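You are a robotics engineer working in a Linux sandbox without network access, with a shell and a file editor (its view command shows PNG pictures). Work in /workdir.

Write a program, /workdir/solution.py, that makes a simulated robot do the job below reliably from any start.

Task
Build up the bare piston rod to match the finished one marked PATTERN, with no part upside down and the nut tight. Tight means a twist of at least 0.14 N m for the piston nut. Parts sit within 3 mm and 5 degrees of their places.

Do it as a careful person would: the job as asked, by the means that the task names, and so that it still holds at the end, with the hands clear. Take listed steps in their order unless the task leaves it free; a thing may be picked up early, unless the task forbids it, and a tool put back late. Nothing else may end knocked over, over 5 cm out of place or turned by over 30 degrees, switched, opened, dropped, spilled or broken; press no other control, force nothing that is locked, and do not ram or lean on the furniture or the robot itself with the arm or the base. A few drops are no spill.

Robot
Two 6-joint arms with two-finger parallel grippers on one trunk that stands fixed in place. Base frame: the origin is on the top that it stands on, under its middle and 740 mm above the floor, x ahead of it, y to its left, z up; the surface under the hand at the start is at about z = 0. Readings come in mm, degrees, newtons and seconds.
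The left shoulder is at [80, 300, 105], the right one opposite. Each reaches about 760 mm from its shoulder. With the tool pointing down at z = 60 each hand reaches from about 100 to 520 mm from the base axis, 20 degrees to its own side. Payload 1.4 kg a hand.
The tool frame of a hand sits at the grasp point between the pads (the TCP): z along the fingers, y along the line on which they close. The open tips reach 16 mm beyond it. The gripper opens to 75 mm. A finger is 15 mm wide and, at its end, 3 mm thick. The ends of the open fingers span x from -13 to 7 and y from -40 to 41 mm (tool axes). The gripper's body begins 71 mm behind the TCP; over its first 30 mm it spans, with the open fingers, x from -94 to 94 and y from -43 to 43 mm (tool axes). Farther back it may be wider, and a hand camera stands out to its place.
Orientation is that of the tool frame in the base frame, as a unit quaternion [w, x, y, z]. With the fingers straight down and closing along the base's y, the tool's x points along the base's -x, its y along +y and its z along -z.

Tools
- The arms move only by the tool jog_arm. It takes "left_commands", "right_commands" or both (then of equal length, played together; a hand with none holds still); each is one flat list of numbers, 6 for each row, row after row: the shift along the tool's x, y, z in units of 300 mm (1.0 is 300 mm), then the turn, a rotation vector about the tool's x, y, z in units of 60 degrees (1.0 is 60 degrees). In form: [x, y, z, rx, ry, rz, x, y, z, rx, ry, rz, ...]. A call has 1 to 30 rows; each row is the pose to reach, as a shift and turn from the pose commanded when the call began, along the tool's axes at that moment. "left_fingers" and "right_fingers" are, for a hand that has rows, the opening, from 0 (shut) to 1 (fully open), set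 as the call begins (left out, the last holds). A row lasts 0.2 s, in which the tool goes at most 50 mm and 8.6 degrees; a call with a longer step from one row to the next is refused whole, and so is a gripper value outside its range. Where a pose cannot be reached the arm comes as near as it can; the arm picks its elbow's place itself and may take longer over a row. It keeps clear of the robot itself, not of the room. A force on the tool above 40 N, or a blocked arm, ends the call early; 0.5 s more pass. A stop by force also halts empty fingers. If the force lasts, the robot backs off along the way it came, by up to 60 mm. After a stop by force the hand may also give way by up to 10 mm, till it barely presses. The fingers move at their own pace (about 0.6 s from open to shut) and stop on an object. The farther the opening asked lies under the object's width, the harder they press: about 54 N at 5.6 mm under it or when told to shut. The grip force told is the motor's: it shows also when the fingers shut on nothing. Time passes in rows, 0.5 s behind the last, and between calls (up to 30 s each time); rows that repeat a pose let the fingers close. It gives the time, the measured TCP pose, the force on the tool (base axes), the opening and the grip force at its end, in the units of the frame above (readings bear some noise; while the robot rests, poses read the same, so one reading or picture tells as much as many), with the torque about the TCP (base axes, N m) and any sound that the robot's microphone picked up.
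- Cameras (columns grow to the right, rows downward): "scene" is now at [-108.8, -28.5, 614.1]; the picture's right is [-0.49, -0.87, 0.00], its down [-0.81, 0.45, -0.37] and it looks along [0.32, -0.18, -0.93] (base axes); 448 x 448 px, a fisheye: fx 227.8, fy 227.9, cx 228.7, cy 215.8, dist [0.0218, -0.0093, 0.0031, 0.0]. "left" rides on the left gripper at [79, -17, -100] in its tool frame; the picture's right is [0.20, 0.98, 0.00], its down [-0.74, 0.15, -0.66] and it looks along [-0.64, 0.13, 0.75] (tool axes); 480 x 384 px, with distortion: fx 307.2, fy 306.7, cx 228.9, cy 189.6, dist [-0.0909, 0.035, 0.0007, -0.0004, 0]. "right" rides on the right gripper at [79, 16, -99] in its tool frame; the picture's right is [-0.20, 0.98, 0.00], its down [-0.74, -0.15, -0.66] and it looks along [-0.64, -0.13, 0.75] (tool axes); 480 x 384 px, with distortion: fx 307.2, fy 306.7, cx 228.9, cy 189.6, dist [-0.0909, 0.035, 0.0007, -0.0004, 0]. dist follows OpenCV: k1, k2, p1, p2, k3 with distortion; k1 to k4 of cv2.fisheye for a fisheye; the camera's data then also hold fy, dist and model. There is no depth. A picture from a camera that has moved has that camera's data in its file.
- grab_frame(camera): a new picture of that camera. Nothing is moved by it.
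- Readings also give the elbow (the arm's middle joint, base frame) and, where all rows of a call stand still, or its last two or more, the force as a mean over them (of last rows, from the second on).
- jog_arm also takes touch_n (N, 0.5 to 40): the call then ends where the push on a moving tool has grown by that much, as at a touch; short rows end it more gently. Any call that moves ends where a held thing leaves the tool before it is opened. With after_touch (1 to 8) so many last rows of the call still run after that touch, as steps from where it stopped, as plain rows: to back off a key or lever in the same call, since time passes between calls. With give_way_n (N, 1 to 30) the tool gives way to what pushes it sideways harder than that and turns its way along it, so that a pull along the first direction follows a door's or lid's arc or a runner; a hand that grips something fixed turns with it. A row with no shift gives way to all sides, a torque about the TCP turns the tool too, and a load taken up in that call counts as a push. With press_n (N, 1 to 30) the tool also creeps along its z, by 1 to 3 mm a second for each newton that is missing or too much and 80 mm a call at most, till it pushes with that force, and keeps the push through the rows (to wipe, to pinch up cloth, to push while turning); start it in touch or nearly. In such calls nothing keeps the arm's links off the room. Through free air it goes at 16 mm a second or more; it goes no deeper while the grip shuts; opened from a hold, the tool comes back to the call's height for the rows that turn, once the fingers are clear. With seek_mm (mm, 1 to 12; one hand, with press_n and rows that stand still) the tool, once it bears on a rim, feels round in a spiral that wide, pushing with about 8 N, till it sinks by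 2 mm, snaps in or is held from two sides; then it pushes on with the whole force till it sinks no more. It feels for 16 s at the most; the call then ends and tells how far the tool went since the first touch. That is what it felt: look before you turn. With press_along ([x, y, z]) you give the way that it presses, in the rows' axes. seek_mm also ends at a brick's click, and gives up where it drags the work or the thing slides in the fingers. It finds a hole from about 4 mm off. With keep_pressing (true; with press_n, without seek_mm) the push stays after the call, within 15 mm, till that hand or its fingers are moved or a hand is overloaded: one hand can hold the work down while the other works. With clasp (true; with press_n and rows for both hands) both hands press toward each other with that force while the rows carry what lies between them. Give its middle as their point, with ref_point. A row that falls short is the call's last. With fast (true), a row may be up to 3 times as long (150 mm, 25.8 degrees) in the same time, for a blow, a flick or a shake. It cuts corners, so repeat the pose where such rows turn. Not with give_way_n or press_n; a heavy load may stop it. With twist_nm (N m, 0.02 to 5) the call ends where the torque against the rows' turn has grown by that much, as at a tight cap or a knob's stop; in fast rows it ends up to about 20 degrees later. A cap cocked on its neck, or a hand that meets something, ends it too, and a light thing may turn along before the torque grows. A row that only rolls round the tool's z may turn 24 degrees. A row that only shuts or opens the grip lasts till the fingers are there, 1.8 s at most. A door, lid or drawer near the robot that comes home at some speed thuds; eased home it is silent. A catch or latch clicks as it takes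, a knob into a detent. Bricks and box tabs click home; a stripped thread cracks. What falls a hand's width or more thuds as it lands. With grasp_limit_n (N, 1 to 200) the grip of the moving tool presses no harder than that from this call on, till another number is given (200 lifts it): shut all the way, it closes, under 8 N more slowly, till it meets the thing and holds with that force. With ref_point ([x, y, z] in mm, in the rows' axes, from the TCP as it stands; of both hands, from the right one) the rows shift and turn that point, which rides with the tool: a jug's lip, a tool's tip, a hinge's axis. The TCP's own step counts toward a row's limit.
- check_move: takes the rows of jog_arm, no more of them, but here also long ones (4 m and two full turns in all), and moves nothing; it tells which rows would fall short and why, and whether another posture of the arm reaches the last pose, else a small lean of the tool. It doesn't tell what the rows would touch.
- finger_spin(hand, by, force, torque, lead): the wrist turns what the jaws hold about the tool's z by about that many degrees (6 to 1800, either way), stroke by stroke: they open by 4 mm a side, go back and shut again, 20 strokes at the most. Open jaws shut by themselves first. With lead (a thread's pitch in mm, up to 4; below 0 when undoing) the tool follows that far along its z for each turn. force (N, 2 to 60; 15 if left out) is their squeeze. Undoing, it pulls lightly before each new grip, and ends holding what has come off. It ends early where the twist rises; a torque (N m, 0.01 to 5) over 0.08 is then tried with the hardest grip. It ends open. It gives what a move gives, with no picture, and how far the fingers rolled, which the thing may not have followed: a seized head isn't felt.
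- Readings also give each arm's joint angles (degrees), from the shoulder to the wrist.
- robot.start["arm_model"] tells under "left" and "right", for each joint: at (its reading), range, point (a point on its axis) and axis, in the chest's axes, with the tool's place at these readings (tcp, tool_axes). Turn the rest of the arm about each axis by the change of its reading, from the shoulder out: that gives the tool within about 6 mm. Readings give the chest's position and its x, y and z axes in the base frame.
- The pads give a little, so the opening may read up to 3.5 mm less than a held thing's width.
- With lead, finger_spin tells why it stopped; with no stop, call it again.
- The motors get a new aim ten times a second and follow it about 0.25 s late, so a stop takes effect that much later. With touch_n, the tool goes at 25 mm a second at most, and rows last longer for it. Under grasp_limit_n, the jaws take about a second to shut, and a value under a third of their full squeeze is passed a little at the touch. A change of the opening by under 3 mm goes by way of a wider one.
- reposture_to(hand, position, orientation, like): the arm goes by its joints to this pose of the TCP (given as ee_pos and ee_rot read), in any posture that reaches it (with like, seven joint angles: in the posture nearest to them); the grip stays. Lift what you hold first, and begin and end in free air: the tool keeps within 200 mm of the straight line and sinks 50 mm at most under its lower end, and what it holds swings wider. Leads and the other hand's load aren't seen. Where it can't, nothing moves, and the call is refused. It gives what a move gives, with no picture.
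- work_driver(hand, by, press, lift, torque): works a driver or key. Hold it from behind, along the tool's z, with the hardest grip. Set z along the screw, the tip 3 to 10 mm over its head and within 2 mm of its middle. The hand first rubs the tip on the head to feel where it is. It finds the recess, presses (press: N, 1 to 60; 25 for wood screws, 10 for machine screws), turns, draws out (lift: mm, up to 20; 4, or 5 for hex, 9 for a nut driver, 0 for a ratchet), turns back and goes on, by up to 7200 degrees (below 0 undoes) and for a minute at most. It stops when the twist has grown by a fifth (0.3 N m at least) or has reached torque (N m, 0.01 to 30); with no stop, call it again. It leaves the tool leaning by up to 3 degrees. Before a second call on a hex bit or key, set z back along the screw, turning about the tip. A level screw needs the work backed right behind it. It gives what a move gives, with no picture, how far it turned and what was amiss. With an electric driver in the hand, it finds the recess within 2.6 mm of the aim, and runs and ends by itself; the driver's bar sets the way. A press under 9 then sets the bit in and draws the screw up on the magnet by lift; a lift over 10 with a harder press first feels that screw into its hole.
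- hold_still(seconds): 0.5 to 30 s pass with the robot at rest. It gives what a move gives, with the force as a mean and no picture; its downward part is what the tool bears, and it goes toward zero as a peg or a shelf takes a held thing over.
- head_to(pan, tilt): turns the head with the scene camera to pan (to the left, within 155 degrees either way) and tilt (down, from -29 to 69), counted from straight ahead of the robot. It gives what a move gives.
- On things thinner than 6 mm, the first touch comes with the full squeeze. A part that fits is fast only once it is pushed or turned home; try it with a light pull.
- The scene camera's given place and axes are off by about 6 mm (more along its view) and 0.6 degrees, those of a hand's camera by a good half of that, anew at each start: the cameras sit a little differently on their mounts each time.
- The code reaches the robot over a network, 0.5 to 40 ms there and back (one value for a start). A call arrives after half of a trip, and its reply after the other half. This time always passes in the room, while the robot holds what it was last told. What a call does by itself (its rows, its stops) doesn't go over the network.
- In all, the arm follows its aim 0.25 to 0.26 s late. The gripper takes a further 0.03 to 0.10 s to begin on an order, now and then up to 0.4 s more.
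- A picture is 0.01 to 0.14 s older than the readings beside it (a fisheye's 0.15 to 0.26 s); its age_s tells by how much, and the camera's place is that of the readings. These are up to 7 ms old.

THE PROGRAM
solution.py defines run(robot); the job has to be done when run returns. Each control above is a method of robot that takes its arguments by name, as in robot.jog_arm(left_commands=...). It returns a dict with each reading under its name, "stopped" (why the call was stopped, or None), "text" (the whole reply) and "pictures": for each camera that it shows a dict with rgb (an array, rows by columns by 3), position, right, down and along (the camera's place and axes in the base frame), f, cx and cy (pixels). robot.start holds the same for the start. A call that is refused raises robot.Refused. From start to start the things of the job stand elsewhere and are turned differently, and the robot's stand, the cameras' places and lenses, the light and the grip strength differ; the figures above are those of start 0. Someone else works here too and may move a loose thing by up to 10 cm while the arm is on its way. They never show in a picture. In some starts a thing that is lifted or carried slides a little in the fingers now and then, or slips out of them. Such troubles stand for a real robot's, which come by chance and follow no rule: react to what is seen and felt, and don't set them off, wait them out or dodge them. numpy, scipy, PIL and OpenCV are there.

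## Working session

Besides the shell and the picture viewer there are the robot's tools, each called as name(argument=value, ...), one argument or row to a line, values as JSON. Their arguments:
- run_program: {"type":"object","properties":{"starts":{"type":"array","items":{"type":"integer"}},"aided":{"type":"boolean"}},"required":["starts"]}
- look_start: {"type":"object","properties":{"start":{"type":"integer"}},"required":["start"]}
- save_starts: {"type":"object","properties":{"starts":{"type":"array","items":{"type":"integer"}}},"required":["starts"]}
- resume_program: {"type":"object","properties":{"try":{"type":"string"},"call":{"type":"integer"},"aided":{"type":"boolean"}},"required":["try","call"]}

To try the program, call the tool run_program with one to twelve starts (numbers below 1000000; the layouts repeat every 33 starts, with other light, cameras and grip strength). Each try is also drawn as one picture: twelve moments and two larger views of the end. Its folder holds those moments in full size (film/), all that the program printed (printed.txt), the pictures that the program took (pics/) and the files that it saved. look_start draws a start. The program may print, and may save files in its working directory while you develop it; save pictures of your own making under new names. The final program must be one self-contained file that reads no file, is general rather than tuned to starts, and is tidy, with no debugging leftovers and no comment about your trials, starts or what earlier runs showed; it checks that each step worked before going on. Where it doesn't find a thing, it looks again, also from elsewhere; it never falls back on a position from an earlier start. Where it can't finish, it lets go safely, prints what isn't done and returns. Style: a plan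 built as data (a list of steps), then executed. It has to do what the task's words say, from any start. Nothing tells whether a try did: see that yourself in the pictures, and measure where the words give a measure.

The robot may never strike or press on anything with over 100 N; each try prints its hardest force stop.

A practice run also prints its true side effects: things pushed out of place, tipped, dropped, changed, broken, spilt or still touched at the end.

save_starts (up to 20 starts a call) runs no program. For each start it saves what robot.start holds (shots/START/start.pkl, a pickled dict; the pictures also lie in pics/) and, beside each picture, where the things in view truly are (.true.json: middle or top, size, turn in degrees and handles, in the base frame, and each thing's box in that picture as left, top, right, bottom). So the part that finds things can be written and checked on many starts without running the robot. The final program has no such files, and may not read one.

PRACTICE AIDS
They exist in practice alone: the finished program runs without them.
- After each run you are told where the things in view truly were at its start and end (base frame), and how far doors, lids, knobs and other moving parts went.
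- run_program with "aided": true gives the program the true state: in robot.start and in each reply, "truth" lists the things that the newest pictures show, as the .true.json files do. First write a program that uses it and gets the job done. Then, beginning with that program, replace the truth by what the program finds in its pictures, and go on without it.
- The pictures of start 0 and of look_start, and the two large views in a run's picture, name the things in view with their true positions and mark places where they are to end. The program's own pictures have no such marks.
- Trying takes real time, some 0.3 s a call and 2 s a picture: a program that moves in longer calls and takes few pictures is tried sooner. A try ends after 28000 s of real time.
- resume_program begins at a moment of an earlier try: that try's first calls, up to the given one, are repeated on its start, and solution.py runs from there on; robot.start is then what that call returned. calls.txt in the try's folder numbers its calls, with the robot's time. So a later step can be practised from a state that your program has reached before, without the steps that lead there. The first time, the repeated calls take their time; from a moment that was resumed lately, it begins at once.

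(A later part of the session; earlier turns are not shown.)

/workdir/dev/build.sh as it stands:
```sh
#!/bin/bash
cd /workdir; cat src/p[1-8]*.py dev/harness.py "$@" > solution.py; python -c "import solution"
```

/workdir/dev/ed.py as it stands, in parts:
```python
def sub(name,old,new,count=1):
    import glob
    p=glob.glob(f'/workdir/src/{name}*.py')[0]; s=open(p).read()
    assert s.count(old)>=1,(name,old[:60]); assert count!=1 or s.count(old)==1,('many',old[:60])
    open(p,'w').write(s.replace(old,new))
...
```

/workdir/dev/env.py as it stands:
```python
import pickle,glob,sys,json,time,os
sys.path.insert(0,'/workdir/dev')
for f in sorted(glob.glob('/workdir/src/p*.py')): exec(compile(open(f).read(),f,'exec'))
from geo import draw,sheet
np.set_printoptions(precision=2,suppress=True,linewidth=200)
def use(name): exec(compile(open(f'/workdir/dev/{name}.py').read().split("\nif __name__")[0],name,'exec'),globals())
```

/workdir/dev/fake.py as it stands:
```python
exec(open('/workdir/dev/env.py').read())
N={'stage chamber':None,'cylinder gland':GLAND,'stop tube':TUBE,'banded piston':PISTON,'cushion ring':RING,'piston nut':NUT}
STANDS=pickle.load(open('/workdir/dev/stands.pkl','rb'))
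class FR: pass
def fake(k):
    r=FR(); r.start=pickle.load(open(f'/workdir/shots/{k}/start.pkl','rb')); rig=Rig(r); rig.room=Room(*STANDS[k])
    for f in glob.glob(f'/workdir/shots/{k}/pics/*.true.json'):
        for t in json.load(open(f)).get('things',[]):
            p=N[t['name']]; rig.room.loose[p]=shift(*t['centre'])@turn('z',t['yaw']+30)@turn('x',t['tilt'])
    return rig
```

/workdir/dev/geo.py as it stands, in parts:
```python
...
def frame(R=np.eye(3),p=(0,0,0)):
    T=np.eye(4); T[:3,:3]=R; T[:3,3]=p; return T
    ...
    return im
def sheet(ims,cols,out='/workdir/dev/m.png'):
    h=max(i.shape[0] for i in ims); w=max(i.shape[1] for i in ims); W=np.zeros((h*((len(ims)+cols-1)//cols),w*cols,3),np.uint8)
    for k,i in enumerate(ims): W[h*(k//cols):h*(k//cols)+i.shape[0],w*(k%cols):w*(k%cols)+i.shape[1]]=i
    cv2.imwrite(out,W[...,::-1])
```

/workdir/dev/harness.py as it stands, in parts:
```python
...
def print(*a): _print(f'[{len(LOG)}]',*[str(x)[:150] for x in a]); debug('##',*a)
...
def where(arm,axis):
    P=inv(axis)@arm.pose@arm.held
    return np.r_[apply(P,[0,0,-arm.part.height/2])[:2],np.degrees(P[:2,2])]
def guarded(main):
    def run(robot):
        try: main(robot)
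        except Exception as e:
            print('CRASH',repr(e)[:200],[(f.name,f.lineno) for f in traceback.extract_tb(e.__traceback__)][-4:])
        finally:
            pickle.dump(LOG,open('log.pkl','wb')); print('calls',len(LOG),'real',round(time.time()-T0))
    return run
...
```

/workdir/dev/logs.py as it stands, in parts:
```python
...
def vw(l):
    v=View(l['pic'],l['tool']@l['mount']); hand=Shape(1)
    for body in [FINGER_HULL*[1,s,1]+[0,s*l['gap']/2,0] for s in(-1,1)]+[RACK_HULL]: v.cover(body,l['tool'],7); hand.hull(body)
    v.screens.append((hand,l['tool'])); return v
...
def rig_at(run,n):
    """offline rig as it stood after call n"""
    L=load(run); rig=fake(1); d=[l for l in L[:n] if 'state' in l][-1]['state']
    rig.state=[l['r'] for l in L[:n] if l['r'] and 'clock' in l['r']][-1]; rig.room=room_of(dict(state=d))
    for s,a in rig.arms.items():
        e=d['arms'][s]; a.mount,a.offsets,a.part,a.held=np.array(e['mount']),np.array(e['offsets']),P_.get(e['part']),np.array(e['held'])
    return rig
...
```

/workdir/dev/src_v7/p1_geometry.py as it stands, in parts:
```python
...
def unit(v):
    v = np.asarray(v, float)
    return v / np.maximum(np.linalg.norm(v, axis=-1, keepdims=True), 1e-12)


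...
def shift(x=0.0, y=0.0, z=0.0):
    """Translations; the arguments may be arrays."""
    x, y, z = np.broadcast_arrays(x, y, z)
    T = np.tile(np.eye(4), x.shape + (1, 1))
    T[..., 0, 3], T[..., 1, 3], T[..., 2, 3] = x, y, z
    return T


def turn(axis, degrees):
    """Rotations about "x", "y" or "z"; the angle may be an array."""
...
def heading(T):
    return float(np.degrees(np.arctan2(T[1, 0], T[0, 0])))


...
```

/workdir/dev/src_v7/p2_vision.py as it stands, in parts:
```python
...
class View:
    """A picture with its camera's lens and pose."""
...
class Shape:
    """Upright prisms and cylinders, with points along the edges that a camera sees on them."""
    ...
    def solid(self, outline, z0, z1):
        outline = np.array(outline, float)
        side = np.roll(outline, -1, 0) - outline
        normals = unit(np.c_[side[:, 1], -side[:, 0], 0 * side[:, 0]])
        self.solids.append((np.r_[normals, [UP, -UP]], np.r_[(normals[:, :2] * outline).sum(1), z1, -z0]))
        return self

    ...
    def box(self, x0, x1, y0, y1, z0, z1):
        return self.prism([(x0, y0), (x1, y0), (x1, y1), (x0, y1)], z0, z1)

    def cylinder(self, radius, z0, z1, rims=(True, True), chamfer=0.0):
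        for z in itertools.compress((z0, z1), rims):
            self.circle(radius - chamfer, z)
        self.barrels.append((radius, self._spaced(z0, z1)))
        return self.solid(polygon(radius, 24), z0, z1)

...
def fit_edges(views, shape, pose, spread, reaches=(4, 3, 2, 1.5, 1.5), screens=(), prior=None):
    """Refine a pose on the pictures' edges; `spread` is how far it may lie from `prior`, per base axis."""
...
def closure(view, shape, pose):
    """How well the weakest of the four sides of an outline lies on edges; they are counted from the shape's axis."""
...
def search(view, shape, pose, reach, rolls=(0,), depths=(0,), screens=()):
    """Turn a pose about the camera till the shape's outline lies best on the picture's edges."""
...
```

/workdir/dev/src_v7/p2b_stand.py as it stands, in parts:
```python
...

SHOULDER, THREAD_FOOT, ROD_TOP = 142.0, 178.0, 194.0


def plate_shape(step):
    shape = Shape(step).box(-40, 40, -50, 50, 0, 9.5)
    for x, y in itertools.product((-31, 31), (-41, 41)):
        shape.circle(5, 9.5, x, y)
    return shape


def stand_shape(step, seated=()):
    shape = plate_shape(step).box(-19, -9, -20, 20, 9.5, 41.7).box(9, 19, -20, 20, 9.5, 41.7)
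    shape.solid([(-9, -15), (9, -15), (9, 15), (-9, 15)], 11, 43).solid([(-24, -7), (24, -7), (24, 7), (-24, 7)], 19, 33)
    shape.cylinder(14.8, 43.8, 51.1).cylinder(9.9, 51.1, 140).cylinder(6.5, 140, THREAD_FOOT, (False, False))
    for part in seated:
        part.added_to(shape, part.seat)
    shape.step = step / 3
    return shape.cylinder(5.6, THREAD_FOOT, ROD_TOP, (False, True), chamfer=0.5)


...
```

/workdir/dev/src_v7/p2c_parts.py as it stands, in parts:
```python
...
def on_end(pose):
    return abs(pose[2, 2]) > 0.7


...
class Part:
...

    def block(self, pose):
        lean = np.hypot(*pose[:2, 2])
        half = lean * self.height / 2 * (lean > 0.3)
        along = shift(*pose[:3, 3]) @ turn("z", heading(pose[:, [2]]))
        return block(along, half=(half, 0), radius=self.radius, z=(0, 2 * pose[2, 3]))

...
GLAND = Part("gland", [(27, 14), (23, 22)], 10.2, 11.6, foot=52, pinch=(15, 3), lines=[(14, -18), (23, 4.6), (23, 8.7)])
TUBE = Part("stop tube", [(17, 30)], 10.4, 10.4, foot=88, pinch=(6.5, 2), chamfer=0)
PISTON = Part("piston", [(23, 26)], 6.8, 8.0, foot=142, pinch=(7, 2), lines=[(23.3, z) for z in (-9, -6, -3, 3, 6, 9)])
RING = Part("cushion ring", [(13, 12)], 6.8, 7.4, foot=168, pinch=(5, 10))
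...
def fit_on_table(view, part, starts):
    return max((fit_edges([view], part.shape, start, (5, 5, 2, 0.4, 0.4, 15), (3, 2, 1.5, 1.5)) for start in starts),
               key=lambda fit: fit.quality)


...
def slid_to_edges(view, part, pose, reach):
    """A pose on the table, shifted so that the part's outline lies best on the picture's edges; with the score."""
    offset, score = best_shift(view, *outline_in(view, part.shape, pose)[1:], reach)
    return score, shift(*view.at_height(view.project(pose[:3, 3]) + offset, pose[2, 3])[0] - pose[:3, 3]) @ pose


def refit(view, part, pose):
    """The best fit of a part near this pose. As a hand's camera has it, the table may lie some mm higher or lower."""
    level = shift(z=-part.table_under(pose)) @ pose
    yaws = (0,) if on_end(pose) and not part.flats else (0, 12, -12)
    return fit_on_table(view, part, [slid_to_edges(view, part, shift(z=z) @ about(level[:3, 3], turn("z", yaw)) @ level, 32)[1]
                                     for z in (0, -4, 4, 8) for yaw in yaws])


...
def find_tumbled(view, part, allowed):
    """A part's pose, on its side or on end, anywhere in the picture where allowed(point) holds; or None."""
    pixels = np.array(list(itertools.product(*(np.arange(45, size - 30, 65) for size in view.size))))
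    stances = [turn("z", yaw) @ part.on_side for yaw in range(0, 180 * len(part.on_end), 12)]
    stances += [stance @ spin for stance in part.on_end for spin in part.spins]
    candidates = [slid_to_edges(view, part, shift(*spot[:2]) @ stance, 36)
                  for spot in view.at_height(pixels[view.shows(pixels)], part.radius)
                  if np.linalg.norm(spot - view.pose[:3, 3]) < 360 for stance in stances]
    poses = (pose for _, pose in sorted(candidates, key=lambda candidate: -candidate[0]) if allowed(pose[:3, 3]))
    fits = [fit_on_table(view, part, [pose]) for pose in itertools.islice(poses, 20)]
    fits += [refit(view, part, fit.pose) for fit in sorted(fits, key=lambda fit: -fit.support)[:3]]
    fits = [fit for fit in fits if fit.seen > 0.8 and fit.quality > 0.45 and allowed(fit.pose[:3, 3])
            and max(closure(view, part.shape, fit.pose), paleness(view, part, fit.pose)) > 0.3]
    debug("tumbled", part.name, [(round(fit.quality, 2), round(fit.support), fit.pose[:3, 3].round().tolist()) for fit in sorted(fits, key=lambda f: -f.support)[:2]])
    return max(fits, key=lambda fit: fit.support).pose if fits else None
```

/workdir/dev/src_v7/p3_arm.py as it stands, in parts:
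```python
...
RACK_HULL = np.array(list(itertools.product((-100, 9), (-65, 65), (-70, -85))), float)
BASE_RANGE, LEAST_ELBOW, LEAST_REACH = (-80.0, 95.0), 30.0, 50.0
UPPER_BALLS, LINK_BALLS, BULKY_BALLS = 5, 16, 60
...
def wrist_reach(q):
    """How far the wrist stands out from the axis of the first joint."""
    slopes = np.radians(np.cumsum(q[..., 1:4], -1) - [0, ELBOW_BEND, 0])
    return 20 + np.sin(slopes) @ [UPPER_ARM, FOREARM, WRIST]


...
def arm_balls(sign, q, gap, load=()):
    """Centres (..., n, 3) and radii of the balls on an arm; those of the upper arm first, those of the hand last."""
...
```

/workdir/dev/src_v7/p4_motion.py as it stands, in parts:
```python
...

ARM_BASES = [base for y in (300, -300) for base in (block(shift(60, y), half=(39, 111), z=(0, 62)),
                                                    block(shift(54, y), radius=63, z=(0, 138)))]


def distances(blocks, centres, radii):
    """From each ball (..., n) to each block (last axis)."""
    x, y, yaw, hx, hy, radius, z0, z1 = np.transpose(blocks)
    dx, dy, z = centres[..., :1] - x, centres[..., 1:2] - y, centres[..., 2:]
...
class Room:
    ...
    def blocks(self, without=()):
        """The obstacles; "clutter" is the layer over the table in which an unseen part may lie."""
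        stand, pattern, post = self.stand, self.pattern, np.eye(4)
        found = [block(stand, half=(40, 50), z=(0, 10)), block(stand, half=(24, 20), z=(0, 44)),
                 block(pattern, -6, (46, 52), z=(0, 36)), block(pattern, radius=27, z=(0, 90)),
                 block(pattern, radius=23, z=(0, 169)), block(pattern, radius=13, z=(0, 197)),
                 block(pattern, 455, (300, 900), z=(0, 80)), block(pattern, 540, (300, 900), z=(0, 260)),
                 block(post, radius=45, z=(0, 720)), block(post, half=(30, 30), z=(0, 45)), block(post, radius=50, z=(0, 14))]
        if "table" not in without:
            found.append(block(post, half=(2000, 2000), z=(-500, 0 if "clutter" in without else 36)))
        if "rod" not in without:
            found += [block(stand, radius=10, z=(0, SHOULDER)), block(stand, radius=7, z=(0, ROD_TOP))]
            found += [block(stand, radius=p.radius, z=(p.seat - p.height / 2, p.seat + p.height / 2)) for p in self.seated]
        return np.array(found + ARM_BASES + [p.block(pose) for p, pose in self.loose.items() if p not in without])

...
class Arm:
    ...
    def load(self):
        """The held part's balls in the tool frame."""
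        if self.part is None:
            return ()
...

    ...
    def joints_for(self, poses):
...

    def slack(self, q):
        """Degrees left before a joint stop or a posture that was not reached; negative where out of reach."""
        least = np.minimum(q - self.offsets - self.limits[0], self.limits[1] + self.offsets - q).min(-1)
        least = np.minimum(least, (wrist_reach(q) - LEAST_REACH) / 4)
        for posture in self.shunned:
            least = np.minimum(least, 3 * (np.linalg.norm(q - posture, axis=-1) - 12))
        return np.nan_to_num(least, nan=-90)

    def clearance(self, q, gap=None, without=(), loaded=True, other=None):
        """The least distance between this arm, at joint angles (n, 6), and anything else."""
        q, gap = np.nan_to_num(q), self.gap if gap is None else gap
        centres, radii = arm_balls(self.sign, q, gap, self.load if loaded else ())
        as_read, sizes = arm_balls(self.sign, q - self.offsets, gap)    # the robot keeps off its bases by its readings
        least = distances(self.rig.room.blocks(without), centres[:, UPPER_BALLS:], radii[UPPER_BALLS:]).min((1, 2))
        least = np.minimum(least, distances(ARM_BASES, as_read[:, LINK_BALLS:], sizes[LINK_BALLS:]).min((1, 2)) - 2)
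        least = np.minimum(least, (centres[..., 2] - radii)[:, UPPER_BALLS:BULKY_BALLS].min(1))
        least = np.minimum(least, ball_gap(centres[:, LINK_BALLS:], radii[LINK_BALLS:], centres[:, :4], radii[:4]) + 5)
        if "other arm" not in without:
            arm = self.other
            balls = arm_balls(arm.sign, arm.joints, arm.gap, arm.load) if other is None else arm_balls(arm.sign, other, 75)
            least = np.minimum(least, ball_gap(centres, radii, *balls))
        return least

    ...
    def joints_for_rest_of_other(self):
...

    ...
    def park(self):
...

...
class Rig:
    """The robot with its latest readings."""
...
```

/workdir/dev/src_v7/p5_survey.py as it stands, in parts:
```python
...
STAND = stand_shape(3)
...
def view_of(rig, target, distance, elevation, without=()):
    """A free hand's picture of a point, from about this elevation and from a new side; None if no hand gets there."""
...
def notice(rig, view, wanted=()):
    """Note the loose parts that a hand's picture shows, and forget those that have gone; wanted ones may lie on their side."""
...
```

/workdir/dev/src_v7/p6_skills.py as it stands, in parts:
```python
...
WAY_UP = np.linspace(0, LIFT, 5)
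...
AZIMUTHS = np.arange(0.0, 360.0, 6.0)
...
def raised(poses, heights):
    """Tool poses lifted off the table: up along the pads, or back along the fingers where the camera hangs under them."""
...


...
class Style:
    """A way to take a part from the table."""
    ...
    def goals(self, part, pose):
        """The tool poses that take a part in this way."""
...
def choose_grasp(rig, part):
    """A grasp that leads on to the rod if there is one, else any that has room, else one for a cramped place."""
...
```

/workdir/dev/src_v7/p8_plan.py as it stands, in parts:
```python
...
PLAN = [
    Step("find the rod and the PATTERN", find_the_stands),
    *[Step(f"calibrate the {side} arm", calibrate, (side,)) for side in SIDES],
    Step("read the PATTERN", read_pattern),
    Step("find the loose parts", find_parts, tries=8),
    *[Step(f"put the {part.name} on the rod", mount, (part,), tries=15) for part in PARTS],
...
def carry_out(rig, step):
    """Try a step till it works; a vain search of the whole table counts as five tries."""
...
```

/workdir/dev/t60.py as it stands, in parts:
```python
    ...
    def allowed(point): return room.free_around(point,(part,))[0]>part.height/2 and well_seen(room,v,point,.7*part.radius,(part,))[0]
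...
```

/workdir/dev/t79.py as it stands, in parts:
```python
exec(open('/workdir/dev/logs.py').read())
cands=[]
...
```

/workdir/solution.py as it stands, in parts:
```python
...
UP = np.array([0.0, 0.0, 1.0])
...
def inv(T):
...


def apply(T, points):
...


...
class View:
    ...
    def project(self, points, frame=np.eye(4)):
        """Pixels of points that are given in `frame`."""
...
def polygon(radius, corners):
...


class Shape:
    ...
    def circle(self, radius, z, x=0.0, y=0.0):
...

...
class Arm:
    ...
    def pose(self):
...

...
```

```bash
cd /workdir && cat > dev/probe2.py <<'EOF'
def run(robot):
    rig=Rig(robot)
    for step in PLAN[:3]: assert carry_out(rig,step)
    for target,dist,el in [((0,0,50),(200,260),20),((0,0,50),(200,260),22),((0,0,50),(200,260),25),((0,0,40),(200,260),45),((0,0,40),(200,260),50),((-20,0,170),(260,340),15),((-20,0,170),(260,340),15),((-20,0,170),(260,340),15),((0,-90,15),(200,260),80)]:
        try: view_of(rig,np.array(target,float),dist,el)
        except Trouble as t: print(t)
    for arm in rig.arms.values(): arm.park()
run=guarded(run)
EOF
dev/build.sh dev/probe2.py; cat > dev/t80.py <<'EOF'
exec(open('/workdir/dev/env.py').read())
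import re
out=pickle.load(open('/workdir/runs/034_start0/probe.pkl','rb'))
S=[]
for sign,qq,t in out:
    m=re.search(r'\(row (\d+): ([^;]*); short by ([\d.]+) mm',t)
    if 'every row' in t: k=28; hit=0
    elif m and 'body' in m[2] and int(m[1])>1: k=max(0,int(m[1])-1-max(1,int(round(float(m[3])/2)))); hit=1
    else: continue
    c,r=arm_balls(sign,qq[k],64); S.append((hit,c[UPPER_BALLS:],r[UPPER_BALLS:]))
H=np.array([s[0] for s in S]); C=np.array([s[1] for s in S]); R=S[0][2]
def parts(p):
    x0,slope,r,fr,fh=p
    a=np.array([x0,0,0]); u=unit([slope,0,1]); d=C-a; t=(d@u).clip(0,900)
    pole=np.linalg.norm(d-t[...,None]*u,axis=-1)-r-R
    foot=distances([block(np.eye(4),radius=fr,z=(-50,fh))],C,R)[...,0]
    return np.stack([pole,foot],-1)
def res(p):
    d=parts(p).min((1,2)); return np.where(H,d,np.minimum(d,0))
best=min((least_squares(res,[0,s,30,60,h],loss='soft_l1',f_scale=2) for s in(-.1,-.25) for h in (30,60,100)),key=lambda s:s.cost)
print(best.x,best.cost); r=res(best.x); print('hit resid pct',np.percentile(r[H==1],[2,10,25,50,75,90,98]),'free viol',np.sort(r[H==0])[:20])
D=parts(best.x)
for k in range(len(S)):
    if abs(r[k])>6:
        i=np.unravel_index(D[k].argmin(),D[k].shape); print(H[k],round(r[k]),'ball',i[0]+UPPER_BALLS,'body',i[1],np.round(C[k,i[0]]))
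EOF
python dev/t80.py
```

```text
[43.8  -0.4  18.31 53.73 50.95] 691.0566529703119
hit resid pct [-6.17 -4.13 -2.31  0.1   2.67  5.4  10.98] free viol [-9.24 -4.43 -3.18 -2.96 -2.52 -2.39 -1.78 -1.5  -0.83 -0.58 -0.57 -0.47 -0.35 -0.26 -0.09  0.    0.    0.    0.    0.  ]
1 8 ball 64 body 0 [29. 26. 93.]
1 -7 ball 49 body 1 [  1. -50.  65.]
0 -9 ball 49 body 0 [-28.  30. 186.]
1 -7 ball 36 body 1 [42. 41. 56.]
1 9 ball 51 body 0 [50. -9. 86.]
1 -6 ball 49 body 0 [ 28.  -0. 130.]
1 7 ball 40 body 1 [68. -4. 66.]
1 7 ball 49 body 0 [34. 38. 96.]
1 9 ball 20 body 0 [ 23.  32. 122.]
1 6 ball 64 body 0 [32. 20. 91.]
1 13 ball 50 body 0 [ 32.  32. 108.]
1 11 ball 58 body 1 [36. 61. 63.]
1 6 ball 40 body 1 [40. 54. 66.]
1 8 ball 49 body 0 [ -7.  46. 105.]
1 -8 ball 66 body 0 [54. -5. 11.]
1 11 ball 49 body 0 [-17. -44.  88.]
1 13 ball 40 body 0 [ 33.  33. 111.]
1 10 ball 56 body 1 [72.  2. 65.]
1 11 ball 40 body 0 [ 35. -22. 123.]
```

run_program(
  starts=[132],
  aided=true,
)

```text
start 132: the program ran to its end; ended at 95 s after 42 calls; force stops 0; side effects: none; picture: runs/035_start132/film.png
truly, at the start (base frame, mm): 
truly, at the end (base frame, mm): 
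[42] calls 42 real 120
```

```bash
cd /workdir && cp dev/final_v3.py solution.py; cat > dev/t81.py <<'EOF'
exec(open('/workdir/dev/logs.py').read())
L=load('035_start132'); ims=[]
def ring(r,z,x=0): return np.c_[polygon(r,90)+[x,0],np.full(90,z)]
for i,l in enumerate(L):
    if l.get('where')=='view_of':
        v=vw(l); print(i,np.round(v.pose[:3,3]))
        im=cv2.resize(v.rgb[...,::-1],None,fx=1.3,fy=1.3,interpolation=cv2.INTER_CUBIC)
        for P,c in [(ring(58,0),(0,0,255)),(ring(58,25),(0,0,255)),(np.outer(np.arange(0,400,10),UP),(0,255,0)),(np.outer(np.arange(0,400,50),UP),(255,255,0))]:
            P=P[apply(inv(v.pose),P)[:,2]>10]
            for p in v.project(P): cv2.circle(im,tuple(np.round((p+.5)*1.3-.5).astype(int).tolist()),1 if c[0]==0 else 2,c,-1)
        cv2.putText(im,str(i),(4,16),0,.6,(0,0,255)); ims.append(im)
while len(ims)%3: ims.append(0*ims[0])
cv2.imwrite('/workdir/dev/m.png',np.vstack([np.hstack(ims[k:k+3]) for k in range(0,len(ims),3)]))
EOF
python dev/t81.py
```

```text
34 [ 188. -149.  142.]
36 [ 147. -192.  135.]
38 [ 199. -123.  147.]
40 [ 41. -95. 261.]
```

View /workdir/dev/m.png

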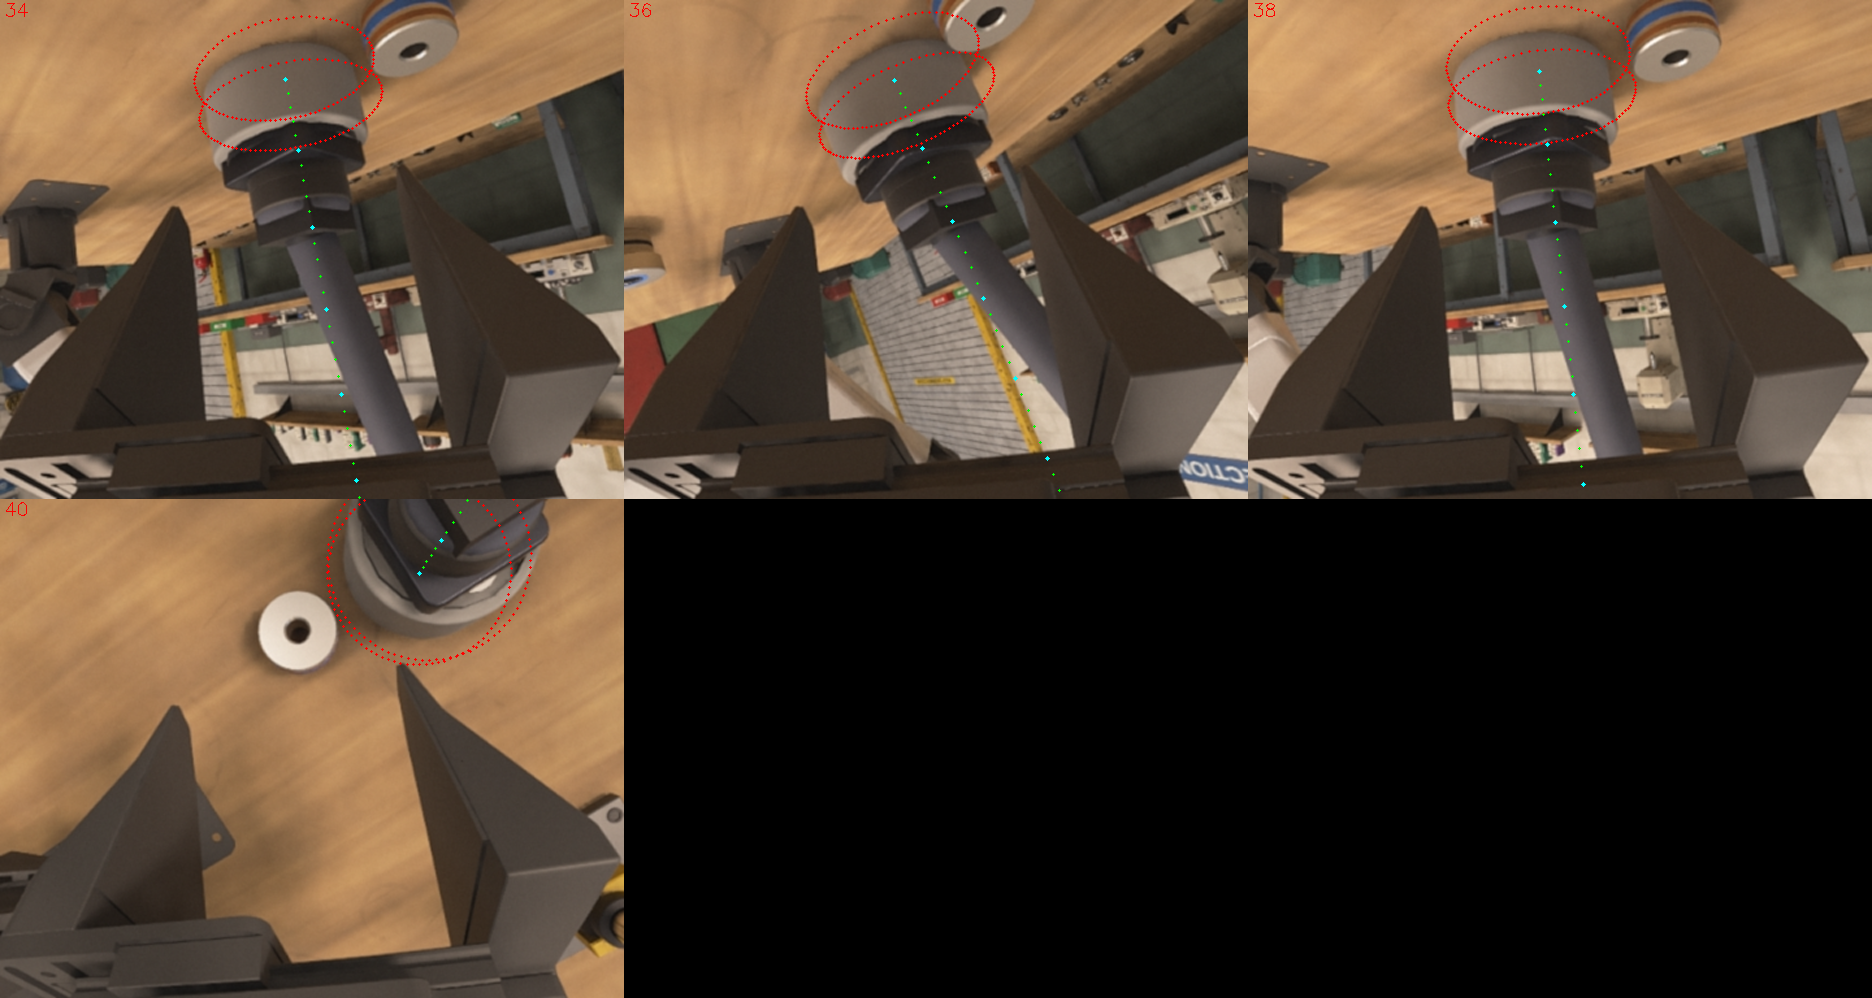

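```bash
cd /workdir && cat > dev/t82.py <<'EOF'
exec(open('/workdir/dev/t80.py').read().split('def parts')[0])
def parts(p):
    x0,slope,r,fr,fh,sq,sh,mr,mh=p
    a=np.array([x0,0,105]); u=unit([slope,0,1]); d=C-a; t=(d@u).clip(0,900)
    pole=np.linalg.norm(d-t[...,None]*u,axis=-1)-r-R
    rest=distances([block(np.eye(4),radius=fr,z=(-50,fh)),block(np.eye(4),half=(sq,sq),radius=4,z=(-50,sh)),block(np.eye(4),half=(mr,mr),radius=10,z=(-50,mh))],C,R)
    return np.concatenate([pole[...,None],rest],-1)
def res(p):
    d=parts(p).min((1,2)); return np.where(H,d,np.minimum(d,0))
best=min((least_squares(res,[0,s,20,54,h,34,58,22,108],loss='soft_l1',f_scale=2) for s in(-.35,-.25) for h in (35,45)),key=lambda s:s.cost)
print(best.x,best.cost); r=res(best.x); print('hit resid pct',np.percentile(r[H==1],[2,10,25,50,75,90,98]),'free viol',np.sort(r[H==0])[:20])
D=parts(best.x)
for k in range(len(S)):
    if abs(r[k])>5:
        i=np.unravel_index(D[k].argmin(),D[k].shape); print(H[k],round(r[k]),'ball',i[0]+UPPER_BALLS,'body',i[1],np.round(C[k,i[0]]))
import collections; print(collections.Counter(int(np.unravel_index(D[k].argmin(),D[k].shape)[1]) for k in np.flatnonzero(H)))
EOF
python dev/t82.py; cat > dev/t83.py <<'EOF'
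exec(open('/workdir/dev/logs.py').read())
L=load('035_start132'); V=[vw(l) for l in L if l.get('where')=='view_of']; res=[]
for r in (46,48,50,52):
  for h in (34,37,40,43):
    sh=Shape(2).cylinder(r,0,h).solid(polygon(44,8),h,h+20).solid(polygon(30,8),h,h+70)
    for y in (0,8):
        f=fit_edges(V,sh,shift(-3,y),(10,10,3,.3,.3,.1),(6,5,4,3,2,1.5)); res.append((f.support,r,h,f.quality,f.pose[:3,3]))
for x in sorted(res,key=lambda x:-x[0])[:5]: print(x)
rig=rig_at('035_start132',41); print(notice(rig,V[-1],[PISTON])[PISTON][:3,3],rig.room.stand[:3,3],[a.offsets for a in rig.arms.values()])
EOF
python dev/t83.py
```

```text
[ 2.47 -0.3   9.68 53.87 49.69 30.34 57.57 15.62 97.45] 546.2059357667025
hit resid pct [-5.42 -3.77 -1.99  0.09  2.32  3.91  7.96] free viol [-4.09 -4.01 -2.66 -1.64 -1.43 -1.29 -1.03 -0.35 -0.15  0.    0.    0.    0.    0.    0.    0.    0.    0.    0.    0.  ]
1 6 ball 59 body 1 [ 33. -52.  63.]
1 -5 ball 49 body 1 [  1. -50.  65.]
1 -6 ball 36 body 1 [42. 41. 56.]
1 10 ball 40 body 3 [ 48.  18. 107.]
1 -5 ball 63 body 1 [56. 16. 44.]
1 6 ball 36 body 3 [ 43. -27.  89.]
1 6 ball 67 body 1 [ 51. -38.  28.]
1 8 ball 40 body 1 [68. -4. 66.]
1 6 ball 49 body 3 [52. -0. 89.]
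1 -5 ball 62 body 1 [ 46. -35.  50.]
1 -5 ball 63 body 1 [ 30. -49.  51.]
1 -7 ball 36 body 3 [31. 23. 79.]
1 11 ball 57 body 3 [17. 50. 92.]
1 6 ball 50 body 3 [ 32.  32. 108.]
1 8 ball 50 body 3 [44. 20. 95.]
1 7 ball 40 body 1 [40. 54. 66.]
1 6 ball 58 body 1 [58. 35. 58.]
1 6 ball 50 body 1 [71. -3. 44.]
1 6 ball 40 body 3 [ 33.  33. 111.]
1 -6 ball 49 body 3 [-35.  32.  93.]
1 14 ball 40 body 3 [ 35. -22. 123.]
Counter({1: 141, 3: 32, 0: 5, 2: 3})
(227.61278698452034, 50, 43, 0.5447112595929346, array([-1.57,  7.6 ,  4.42]))
(153.3917428199598, 48, 43, 0.43152158413845143, array([-3.25,  6.23,  2.94]))
(148.80818213800904, 48, 43, 0.42508308311021287, array([-3.15,  6.28,  2.85]))
(134.3039748796287, 46, 43, 0.43248284373640633, array([-2.13,  3.63,  3.37]))
(134.10221392296785, 46, 43, 0.4325145077101646, array([-2.13,  3.64,  3.35]))
[ -6.68 -85.6   13.57] [229.33 -22.69   0.  ] [array([ 0.81, -0.37,  0.25, -0.34,  2.68, -1.3 ]), array([-1.52,  0.33, -0.05,  1.59, -1.54, -1.02])]
```

```bash
cd /workdir && cat dev/ed.py && cat > /tmp/e1.py <<'EOF'
import sys; sys.path.insert(0,'/workdir/dev')
from ed import *
sub('p4','''ARM_BASES = [base for y in (300, -300) for base in (block(shift(60, y), half=(39, 111), z=(0, 62)),
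                                                    block(shift(54, y), radius=63, z=(0, 138)))]
''','''ARM_BASES = [base for y in (300, -300) for base in (block(shift(60, y), half=(39, 111), z=(0, 62)),
                                                    block(shift(54, y), radius=63, z=(0, 138)))]
POST_FOOT = [block(shift(), radius=52, z=(0, 49)), block(shift(), half=(30, 30), radius=4, z=(0, 58)),
             block(shift(), half=(18, 18), radius=12, z=(0, 106))]
LEANING_POST = [block(shift(), 9 - 0.3 * z, (23, 0), 17, (z, z + 155)) for z in range(105, 720, 155)]
BODY = ARM_BASES + POST_FOOT + LEANING_POST
''')
sub('p4','''        stand, pattern, post = self.stand, self.pattern, np.eye(4)
''','''        stand, pattern = self.stand, self.pattern
''')
sub('p4','''z=(0, 260)),
                 block(post, radius=45, z=(0, 720)), block(post, half=(30, 30), z=(0, 45)), block(post, radius=50, z=(0, 14))]
''','''z=(0, 260))]
''')
sub('p4','block(post, half=(2000, 2000)','block(shift(), half=(2000, 2000)')
sub('p4','np.array(found + ARM_BASES + [','np.array(found + BODY + [')
sub('p4','# the robot keeps off its bases by its readings','# the robot keeps off its body by its readings')
sub('p4','distances(ARM_BASES, as_read','distances(BODY, as_read')
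EOF
python /tmp/e1.py && cat > dev/t84.py <<'EOF'
exec(open('/workdir/dev/logs.py').read())
def debug(*a): pass
from multiprocessing import Pool
print(np.array(LEANING_POST))
def one(a):
    run,n,x,y=a
    rig=rig_at(run,n); rig.room.stand,rig.room.pattern=rig_at('035_start132',41).room.stand,rig_at('035_start132',41).room.pattern
    rig.room.seated=[GLAND,TUBE]; rig.room.loose={RING:shift(226,89,6),PISTON:shift(x,y,13)}
    g=choose_grasp(rig,PISTON); return f'{g.rating:5.1f}{g.arm.side[0]}{g.style.pitch:3d}{"*" if g.for_rod else " "}{"c" if g.style.margin<1 else " "}{round(heading(g.goal)):4d}'
for run,n in (('035_start132',41),('031_start131',50),('031_start139',50),('029_start60',50),('029_start45',50)):
    print(run,rig_at(run,n).arms['right'].offsets)
    with Pool() as P: R=P.map(one,[(run,n,x,y) for y in (-100,-91,-85,-80) for x in (-10,0,10)])
    for k,y in enumerate((-100,-91,-85,-80)): print(y,' | '.join(R[3*k:3*k+3]))
EOF
python dev/t84.py
```

```text
def sub(name,old,new,count=1):
    import glob
    p=glob.glob(f'/workdir/src/{name}*.py')[0]; s=open(p).read()
    assert s.count(old)>=1,(name,old[:60]); assert count!=1 or s.count(old)==1,('many',old[:60])
    open(p,'w').write(s.replace(old,new))
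def swap(name,head,new):
    """replace the def/class starting with head (up to the next def at the same indent)"""
    import glob,re
    p=glob.glob(f'/workdir/src/{name}*.py')[0]; s=open(p).read(); i=s.index(head); ind=len(head)-len(head.lstrip())
    m=re.search(r'\n\n\n\S' if ind==0 else r'\n\n {0,%d}\S'%ind,s[i:]); j=i+m.start() if m else len(s.rstrip('\n'))
    open(p,'w').write(s[:i]+new.strip('\n')+s[j:])
[[ -22.5    0.     0.    23.     0.    17.   105.   260. ]
 [ -69.     0.     0.    23.     0.    17.   260.   415. ]
 [-115.5    0.     0.    23.     0.    17.   415.   570. ]
 [-162.     0.     0.    23.     0.    17.   570.   725. ]]
035_start132 [-1.52  0.33 -0.05  1.59 -1.54 -1.02]
-100   3.1l-30*  168 |   4.1l-30*  168 |   6.6l-35*  174
-91  -0.0l  0 c-168 |   0.7l-15 c 156 |   1.3l-15   156
-85  -0.0l  0 c 162 |  -0.0l-30 c-150 |   2.2l  0 c 138
-80  -0.1l 30 c -12 |  -0.1l-15 c 150 |  -0.0l 30 c -12
031_start131 [ 0.51 -0.03  0.05  2.2   1.43 -4.21]
-100   3.4l-15 c 168 |   5.1l-15 c 168 |   4.8l-35*  180
-91  -0.1r-30 c-114 |   2.8l-15 c 156 |   3.9l-15 c 162
-85  -0.2r-15 c-126 |  -0.0r-30 c-108 |   3.2l-15 c 150
-80  -0.1r-15 c-126 |  -0.0r-30 c-120 |   0.6l-15 c 144
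031_start139 [ 0.67  0.02  0.04  0.38  1.24 -0.39]
-100   4.1r-15 c 156 |   3.9l-35*  174 |   7.9l-35*  174
-91  -0.1r-15 c-126 |   2.7l-15 c 156 |   4.3l-15 c 156
-85  -0.3l-15 c 144 |  -0.2l 30 c   0 |   2.1l-15 c 150
-80  -0.8r-30 c-114 |  -0.2l 30 c   0 |   0.1l-15 c 144
029_start60 [-0.25 -0.17 -0.6  -1.18 -0.97 -4.07]
-100   5.7r-15 c 162 |   3.9r-35*  174 |   7.4r-30*  174
-91  -0.0r-15 c 156 |   2.5r-15 c 156 |   6.3r-15 c 156
-85  -0.1r-15 c 156 |  -0.0l  0 c 168 |   0.3l  0 c 138
-80  -0.1r-15 c 156 |  -0.0l  0 c-174 |  -0.0l-15 c-150
029_start45 [-0.39  0.22 -0.25  0.85  0.76 -1.55]
-100   3.2l-30*  168 |   4.6l-25*  168 |   6.7l-35*  174
-91  -0.1r-30 c-120 |   1.5l-15 c 156 |   2.4l-15   156
-85  -0.2l 30 c  36 |  -0.0l  0 c 126 |   1.1l  0   138
-80  -0.3l 30 c  36 |  -0.1r 30 c   6 |  -0.1r  0 c-150
```

```bash
cd /workdir && cat > dev/t85.py <<'EOF'
exec(open('/workdir/dev/logs.py').read())
def debug(*a): pass
rig=rig_at('035_start132',41)
rig.room.seated=[GLAND,TUBE]; rig.room.loose={RING:shift(226,89,6),PISTON:shift(-6,-85,13)}
for arm in rig.arms.values():
  arm.limits[1,0]=150
  for pitch in (-35,-30,-22,-15,-8,0,15,30):
    st=Style(pitch,PISTON.pinch); goals=st.goals(PISTON,rig.room.loose[PISTON])
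    ways=raised(goals[:,None],WAY_UP); q=arm.joints_for(ways); sl=arm.slack(q).min(1); out=[]
    for az,qq,s in zip(AZIMUTHS,q,sl):
        if s>0:
            cl=arm.clearance(qq,64,('table',PISTON),False,arm.joints_for_rest_of_other()).min()
            if cl>-1: out.append(f'az{az:.0f}:s{s:.0f},c{cl:.0f},q{qq[0,0]:.0f}')
    print(arm.side,pitch,' '.join(out))
EOF
python dev/t85.py; grep -n "BASE_RANGE" dev/src_v1/*.py dev/src_v3/*.py | head -4
```

```text
left -35 
left -30 
left -22 
left -15 
left -8 
left 0 
left 15 
left 30 
right -35 az216:s7,c-0,q141 az222:s6,c3,q142 az228:s6,c6,q143 az234:s6,c9,q143 az240:s6,c12,q142 az246:s7,c9,q141 az252:s2,c2,q140
right -30 az216:s10,c-0,q139 az222:s9,c3,q139 az228:s9,c6,q139 az234:s9,c9,q139 az240:s10,c12,q139 az246:s8,c10,q138
right -22 az216:s15,c-0,q134 az222:s14,c3,q134 az228:s15,c6,q134 az234:s15,c9,q134 az240:s10,c12,q133 az246:s3,c11,q131
right -15 az216:s19,c-0,q129 az222:s19,c3,q129 az228:s19,c6,q129 az234:s13,c9,q128 az240:s6,c12,q127
right -8 az216:s22,c0,q124 az222:s21,c3,q124 az228:s14,c6,q123 az234:s8,c9,q123 az240:s1,c10,q122
right 0 
right 15 
right 30 az60:s20,c-1,q117 az66:s21,c2,q117 az72:s23,c5,q115 az78:s25,c8,q114 az84:s24,c12,q113 az90:s23,c6,q112
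```

```bash
cd /workdir && cat > /tmp/e2.py <<'EOF'
import sys; sys.path.insert(0,'/workdir/dev')
from ed import *
sub('p3','BASE_RANGE, LEAST_ELBOW, LEAST_REACH = (-80.0, 95.0), 30.0, 50.0','BASE_RANGE, BASE_AHEAD, LEAST_ELBOW, LEAST_REACH = (-80.0, 150.0), 95.0, 30.0, 50.0')
sub('p4','''        least = np.minimum(least, (wrist_reach(q) - LEAST_REACH) / 4)
''','''        least = np.minimum(least, (wrist_reach(q) - LEAST_REACH) / 4)
        least = np.minimum(least, (BASE_AHEAD - q[..., 0]).clip(4.5))   # reaching backward is a last choice
''')
# propped parts
sub('p2b','''SHOULDER, THREAD_FOOT, ROD_TOP = 142.0, 178.0, 194.0
''','''PLATE_TOP, SHOULDER, THREAD_FOOT, ROD_TOP = 9.5, 142.0, 178.0, 194.0
''')
sub('p2b','''    shape = Shape(step).box(-40, 40, -50, 50, 0, 9.5)''','''    shape = Shape(step).box(-40, 40, -50, 50, 0, PLATE_TOP)''')
sub('p2b','shape.circle(5, 9.5, x, y)','shape.circle(5, PLATE_TOP, x, y)')
sub('p2b','''plate_shape(step).box(-19, -9, -20, 20, 9.5, 41.7).box(9, 19, -20, 20, 9.5, 41.7)''','''plate_shape(step).box(-19, -9, -20, 20, PLATE_TOP, 41.7).box(9, 19, -20, 20, PLATE_TOP, 41.7)''')
sub('p2b','''def stand_shape(step''','''def plate_edges():
    """Frames all round the plate's outline, each with x pointing outward."""
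    half = [(40, y, 0) for y in (-36, -12, 12, 36)] + [(40, 50, 30), (40, 50, 60)]
    half += [(x, 50, 90) for x in (26, 0, -26)] + [(-40, 50, 120), (-40, 50, 150)]
    return [turn("z", side) @ shift(x, y) @ turn("z", yaw) for side in (0, 180) for x, y, yaw in half]


def stand_shape(step''')
sub('p2c','''    def block(self, pose):''','''    def propped(self):
        """The poses in which the part leans on the plate's edge, in that edge's frame."""
        poses = []
        for stance, radius in zip(self.on_end, (self.radius, self.width / 2)):
            for tilt in np.arange(np.degrees(np.arcsin(PLATE_TOP / 2 / radius)) + 1, 40, 6):
                lean = shift(x=PLATE_TOP / np.tan(np.radians(tilt))) @ turn("y", tilt) @ shift(x=-radius)
                poses += list(lean @ stance @ self.spins)
        return poses

    def block(self, pose):''')
sub('p2c','''    """A part's pose, on its side or on end, anywhere in the picture where allowed(point) holds; or None."""''','''    """The fit of a part on its side or on end, anywhere in the picture where allowed(point) holds; or None."""''')
sub('p2c','''    return max(fits, key=lambda fit: fit.support).pose if fits else None
''','''    return max(fits, key=lambda fit: fit.support, default=None)


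def find_propped(view, part, edges):
    """The fit of a part that leans on one of these edges of a plate; or None."""
    candidates = [slid_to_edges(view, part, edge @ pose, 18) for edge in edges for pose in part.propped()]
    fits = [fit_on_table(view, part, [pose]) for _, pose in sorted(candidates, key=lambda candidate: -candidate[0])[:12]]
    fits = [fit for fit in fits if fit.seen > 0.8 and fit.quality > 0.5 and closure(view, part.shape, fit.pose) > 0.3]
    return max(fits, key=lambda fit: fit.support, default=None)
''')
EOF
python /tmp/e2.py; cat > dev/t86.py <<'EOF'
exec(open('/workdir/dev/logs.py').read())
import time
def V(f):
    j=json.load(open(f[:-4]+'.json')); j['rgb']=cv2.imread(f)[...,::-1].copy(); return View(j)
ims=[]
for n in ('110_right','113_right','118_right','121_right','126_right','128_right','133_left','349_right','351_right','356_right','362_right','368_right'):
    v=V(f'/workdir/runs/033_start142/pics/{n}.png'); st=shift(280,25)
    f=fit_edges([v],STAND,search(v,STAND,st,55,(-6,-3,0,3,6),(-15,0,15)),(30,30,30,8,8,8),(5,4,3,2,1.5,1.5))
    v.pose=st@inv(f.pose)@v.pose
    t=time.time(); p=find_propped(v,GLAND,st@plate_edges()); t=time.time()-t
    lv=refit(v,GLAND,shift(336,0)@GLAND.on_end[1])
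    print(n,round(f.quality,2),'level',round(lv.quality,2),round(lv.support),lv.pose[:3,3],'| propped',p and (round(p.quality,2),round(p.support),p.pose[:3,3],p.pose[:3,2],round(closure(v,GLAND.shape,p.pose),2)),round(t,1))
EOF
python dev/t86.py; python dev/t84.py
```

```text
110_right 0.72 level 0.47 32 [341.23   0.22  23.74] | propped (0.76, 98, array([336.11,   0.07,  25.6 ]), array([-0.32,  0.  , -0.95]), np.float64(0.86)) 0.7
113_right 0.67 level 0.36 22 [339.74   0.83  26.19] | propped (0.6, 74, array([337.2 ,   0.34,  25.37]), array([-0.23, -0.  , -0.97]), np.float64(0.59)) 0.8
118_right 0.71 level 0.5 44 [338.6    0.51  23.82] | propped (0.72, 90, array([335.65,   0.16,  23.64]), array([-0.32, -0.02, -0.95]), np.float64(1.0)) 0.7
121_right 0.67 level 0.37 22 [339.61   0.96  26.56] | propped (0.6, 75, array([337.19,   0.44,  25.5 ]), array([-0.23,  0.  , -0.97]), np.float64(0.46)) 0.8
126_right 0.76 level 0.37 25 [339.54   4.26  13.26] | propped (0.71, 89, array([335.62,   0.15,  24.06]), array([-0.32,  0.01, -0.95]), np.float64(0.54)) 0.8
128_right 0.83 level 0.34 18 [337.24  -0.08  22.03] | propped None 0.8
133_left 0.75 level 0.33 12 [339.3    2.59  26.78] | propped (0.69, 88, array([335.4 ,   0.53,  23.97]), array([-0.32, -0.02, -0.95]), np.float64(0.59)) 0.7
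349_right 0.7 level 0.51 42 [340.94   0.21  21.69] | propped (0.75, 90, array([336.08,   0.04,  25.08]), array([-0.32,  0.01, -0.95]), np.float64(0.84)) 0.7
351_right 0.64 level 0.35 20 [339.75   0.9   26.78] | propped (0.6, 74, array([337.28,   0.49,  26.07]), array([-0.22, -0.  , -0.97]), np.float64(0.39)) 0.7
356_right 0.65 level 0.41 33 [337.39   1.98  23.14] | propped (0.76, 91, array([335.35,   0.33,  23.05]), array([-0.32, -0.01, -0.95]), np.float64(0.83)) 0.7
362_right 0.78 level 0.38 23 [342.37   0.37  25.61] | propped (0.64, 78, array([335.42,  -0.16,  25.68]), array([-0.32, -0.  , -0.95]), np.float64(0.59)) 0.7
368_right 0.66 level 0.39 26 [338.37  -1.16  19.78] | propped (0.73, 97, array([336.25,   1.5 ,  20.65]), array([-0.32,  0.  , -0.95]), np.float64(0.78)) 0.5
[[ -22.5    0.     0.    23.     0.    17.   105.   260. ]
 [ -69.     0.     0.    23.     0.    17.   260.   415. ]
 [-115.5    0.     0.    23.     0.    17.   415.   570. ]
 [-162.     0.     0.    23.     0.    17.   570.   725. ]]
035_start132 [-1.52  0.33 -0.05  1.59 -1.54 -1.02]
-100   5.6r-25*   54 |   5.4r-30*   48 |   6.6l-35*  174
-91   5.5r-30*   60 |   5.2r-35*   54 |   4.2r-35*   54
-85   5.7r-35*   60 |   4.8r-35*   60 |   4.1r 30   -96
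-80   5.5r-30*   66 |   3.9r-35*   66 |   2.9r 30   -96
031_start131 [ 0.51 -0.03  0.05  2.2   1.43 -4.21]
-100   5.7r-35*   36 |   5.6r-35*   54 |   5.2r-30*   48
-91   5.8r-35*   60 |   5.2r-35*   60 |   4.1r-35*   54
-85   5.5r-30*   66 |   4.2r-35*   60 |   2.5r 30   -96
-80   5.1r-30*   66 |   3.3r-30*   66 |   2.5l  0 c 138
031_start139 [ 0.67  0.02  0.04  0.38  1.24 -0.39]
-100   5.7r-35*   36 |   5.5r-30*   48 |   7.9l-35*  174
-91   5.8r-35*   60 |   5.3r-35*   54 |   4.8r-35*   54
-85   5.5r-35*   60 |   4.8r-35*   60 |   4.1r 30   -96
-80   5.4r-30*   66 |   3.6r-35*   66 |   2.9r 30   -96
029_start60 [-0.25 -0.17 -0.6  -1.18 -0.97 -4.07]
-100   5.7r-35*   36 |   5.5r-35*   36 |   7.4r-30*  174
-91   5.5r-35*   54 |   4.8r-25*   54 |   4.3r-30*   48
-85   5.3r-35*   60 |   4.2r-25*   54 |   3.2r-25*   54
-80   4.5r-25*   66 |   3.3r-25*   60 |   2.9r 30   -96
029_start45 [-0.39  0.22 -0.25  0.85  0.76 -1.55]
-100   5.8r-35*   36 |   5.6r-35*   36 |   6.7l-35*  174
-91   5.8r-35*   60 |   5.5r-35*   54 |   4.8r-35*   54
-85   5.7r-35*   60 |   5.2r-35*   60 |   2.9r-25*   54
-80   5.6r-30*   66 |   3.8r-35*   66 |   2.9r 30   -96
```

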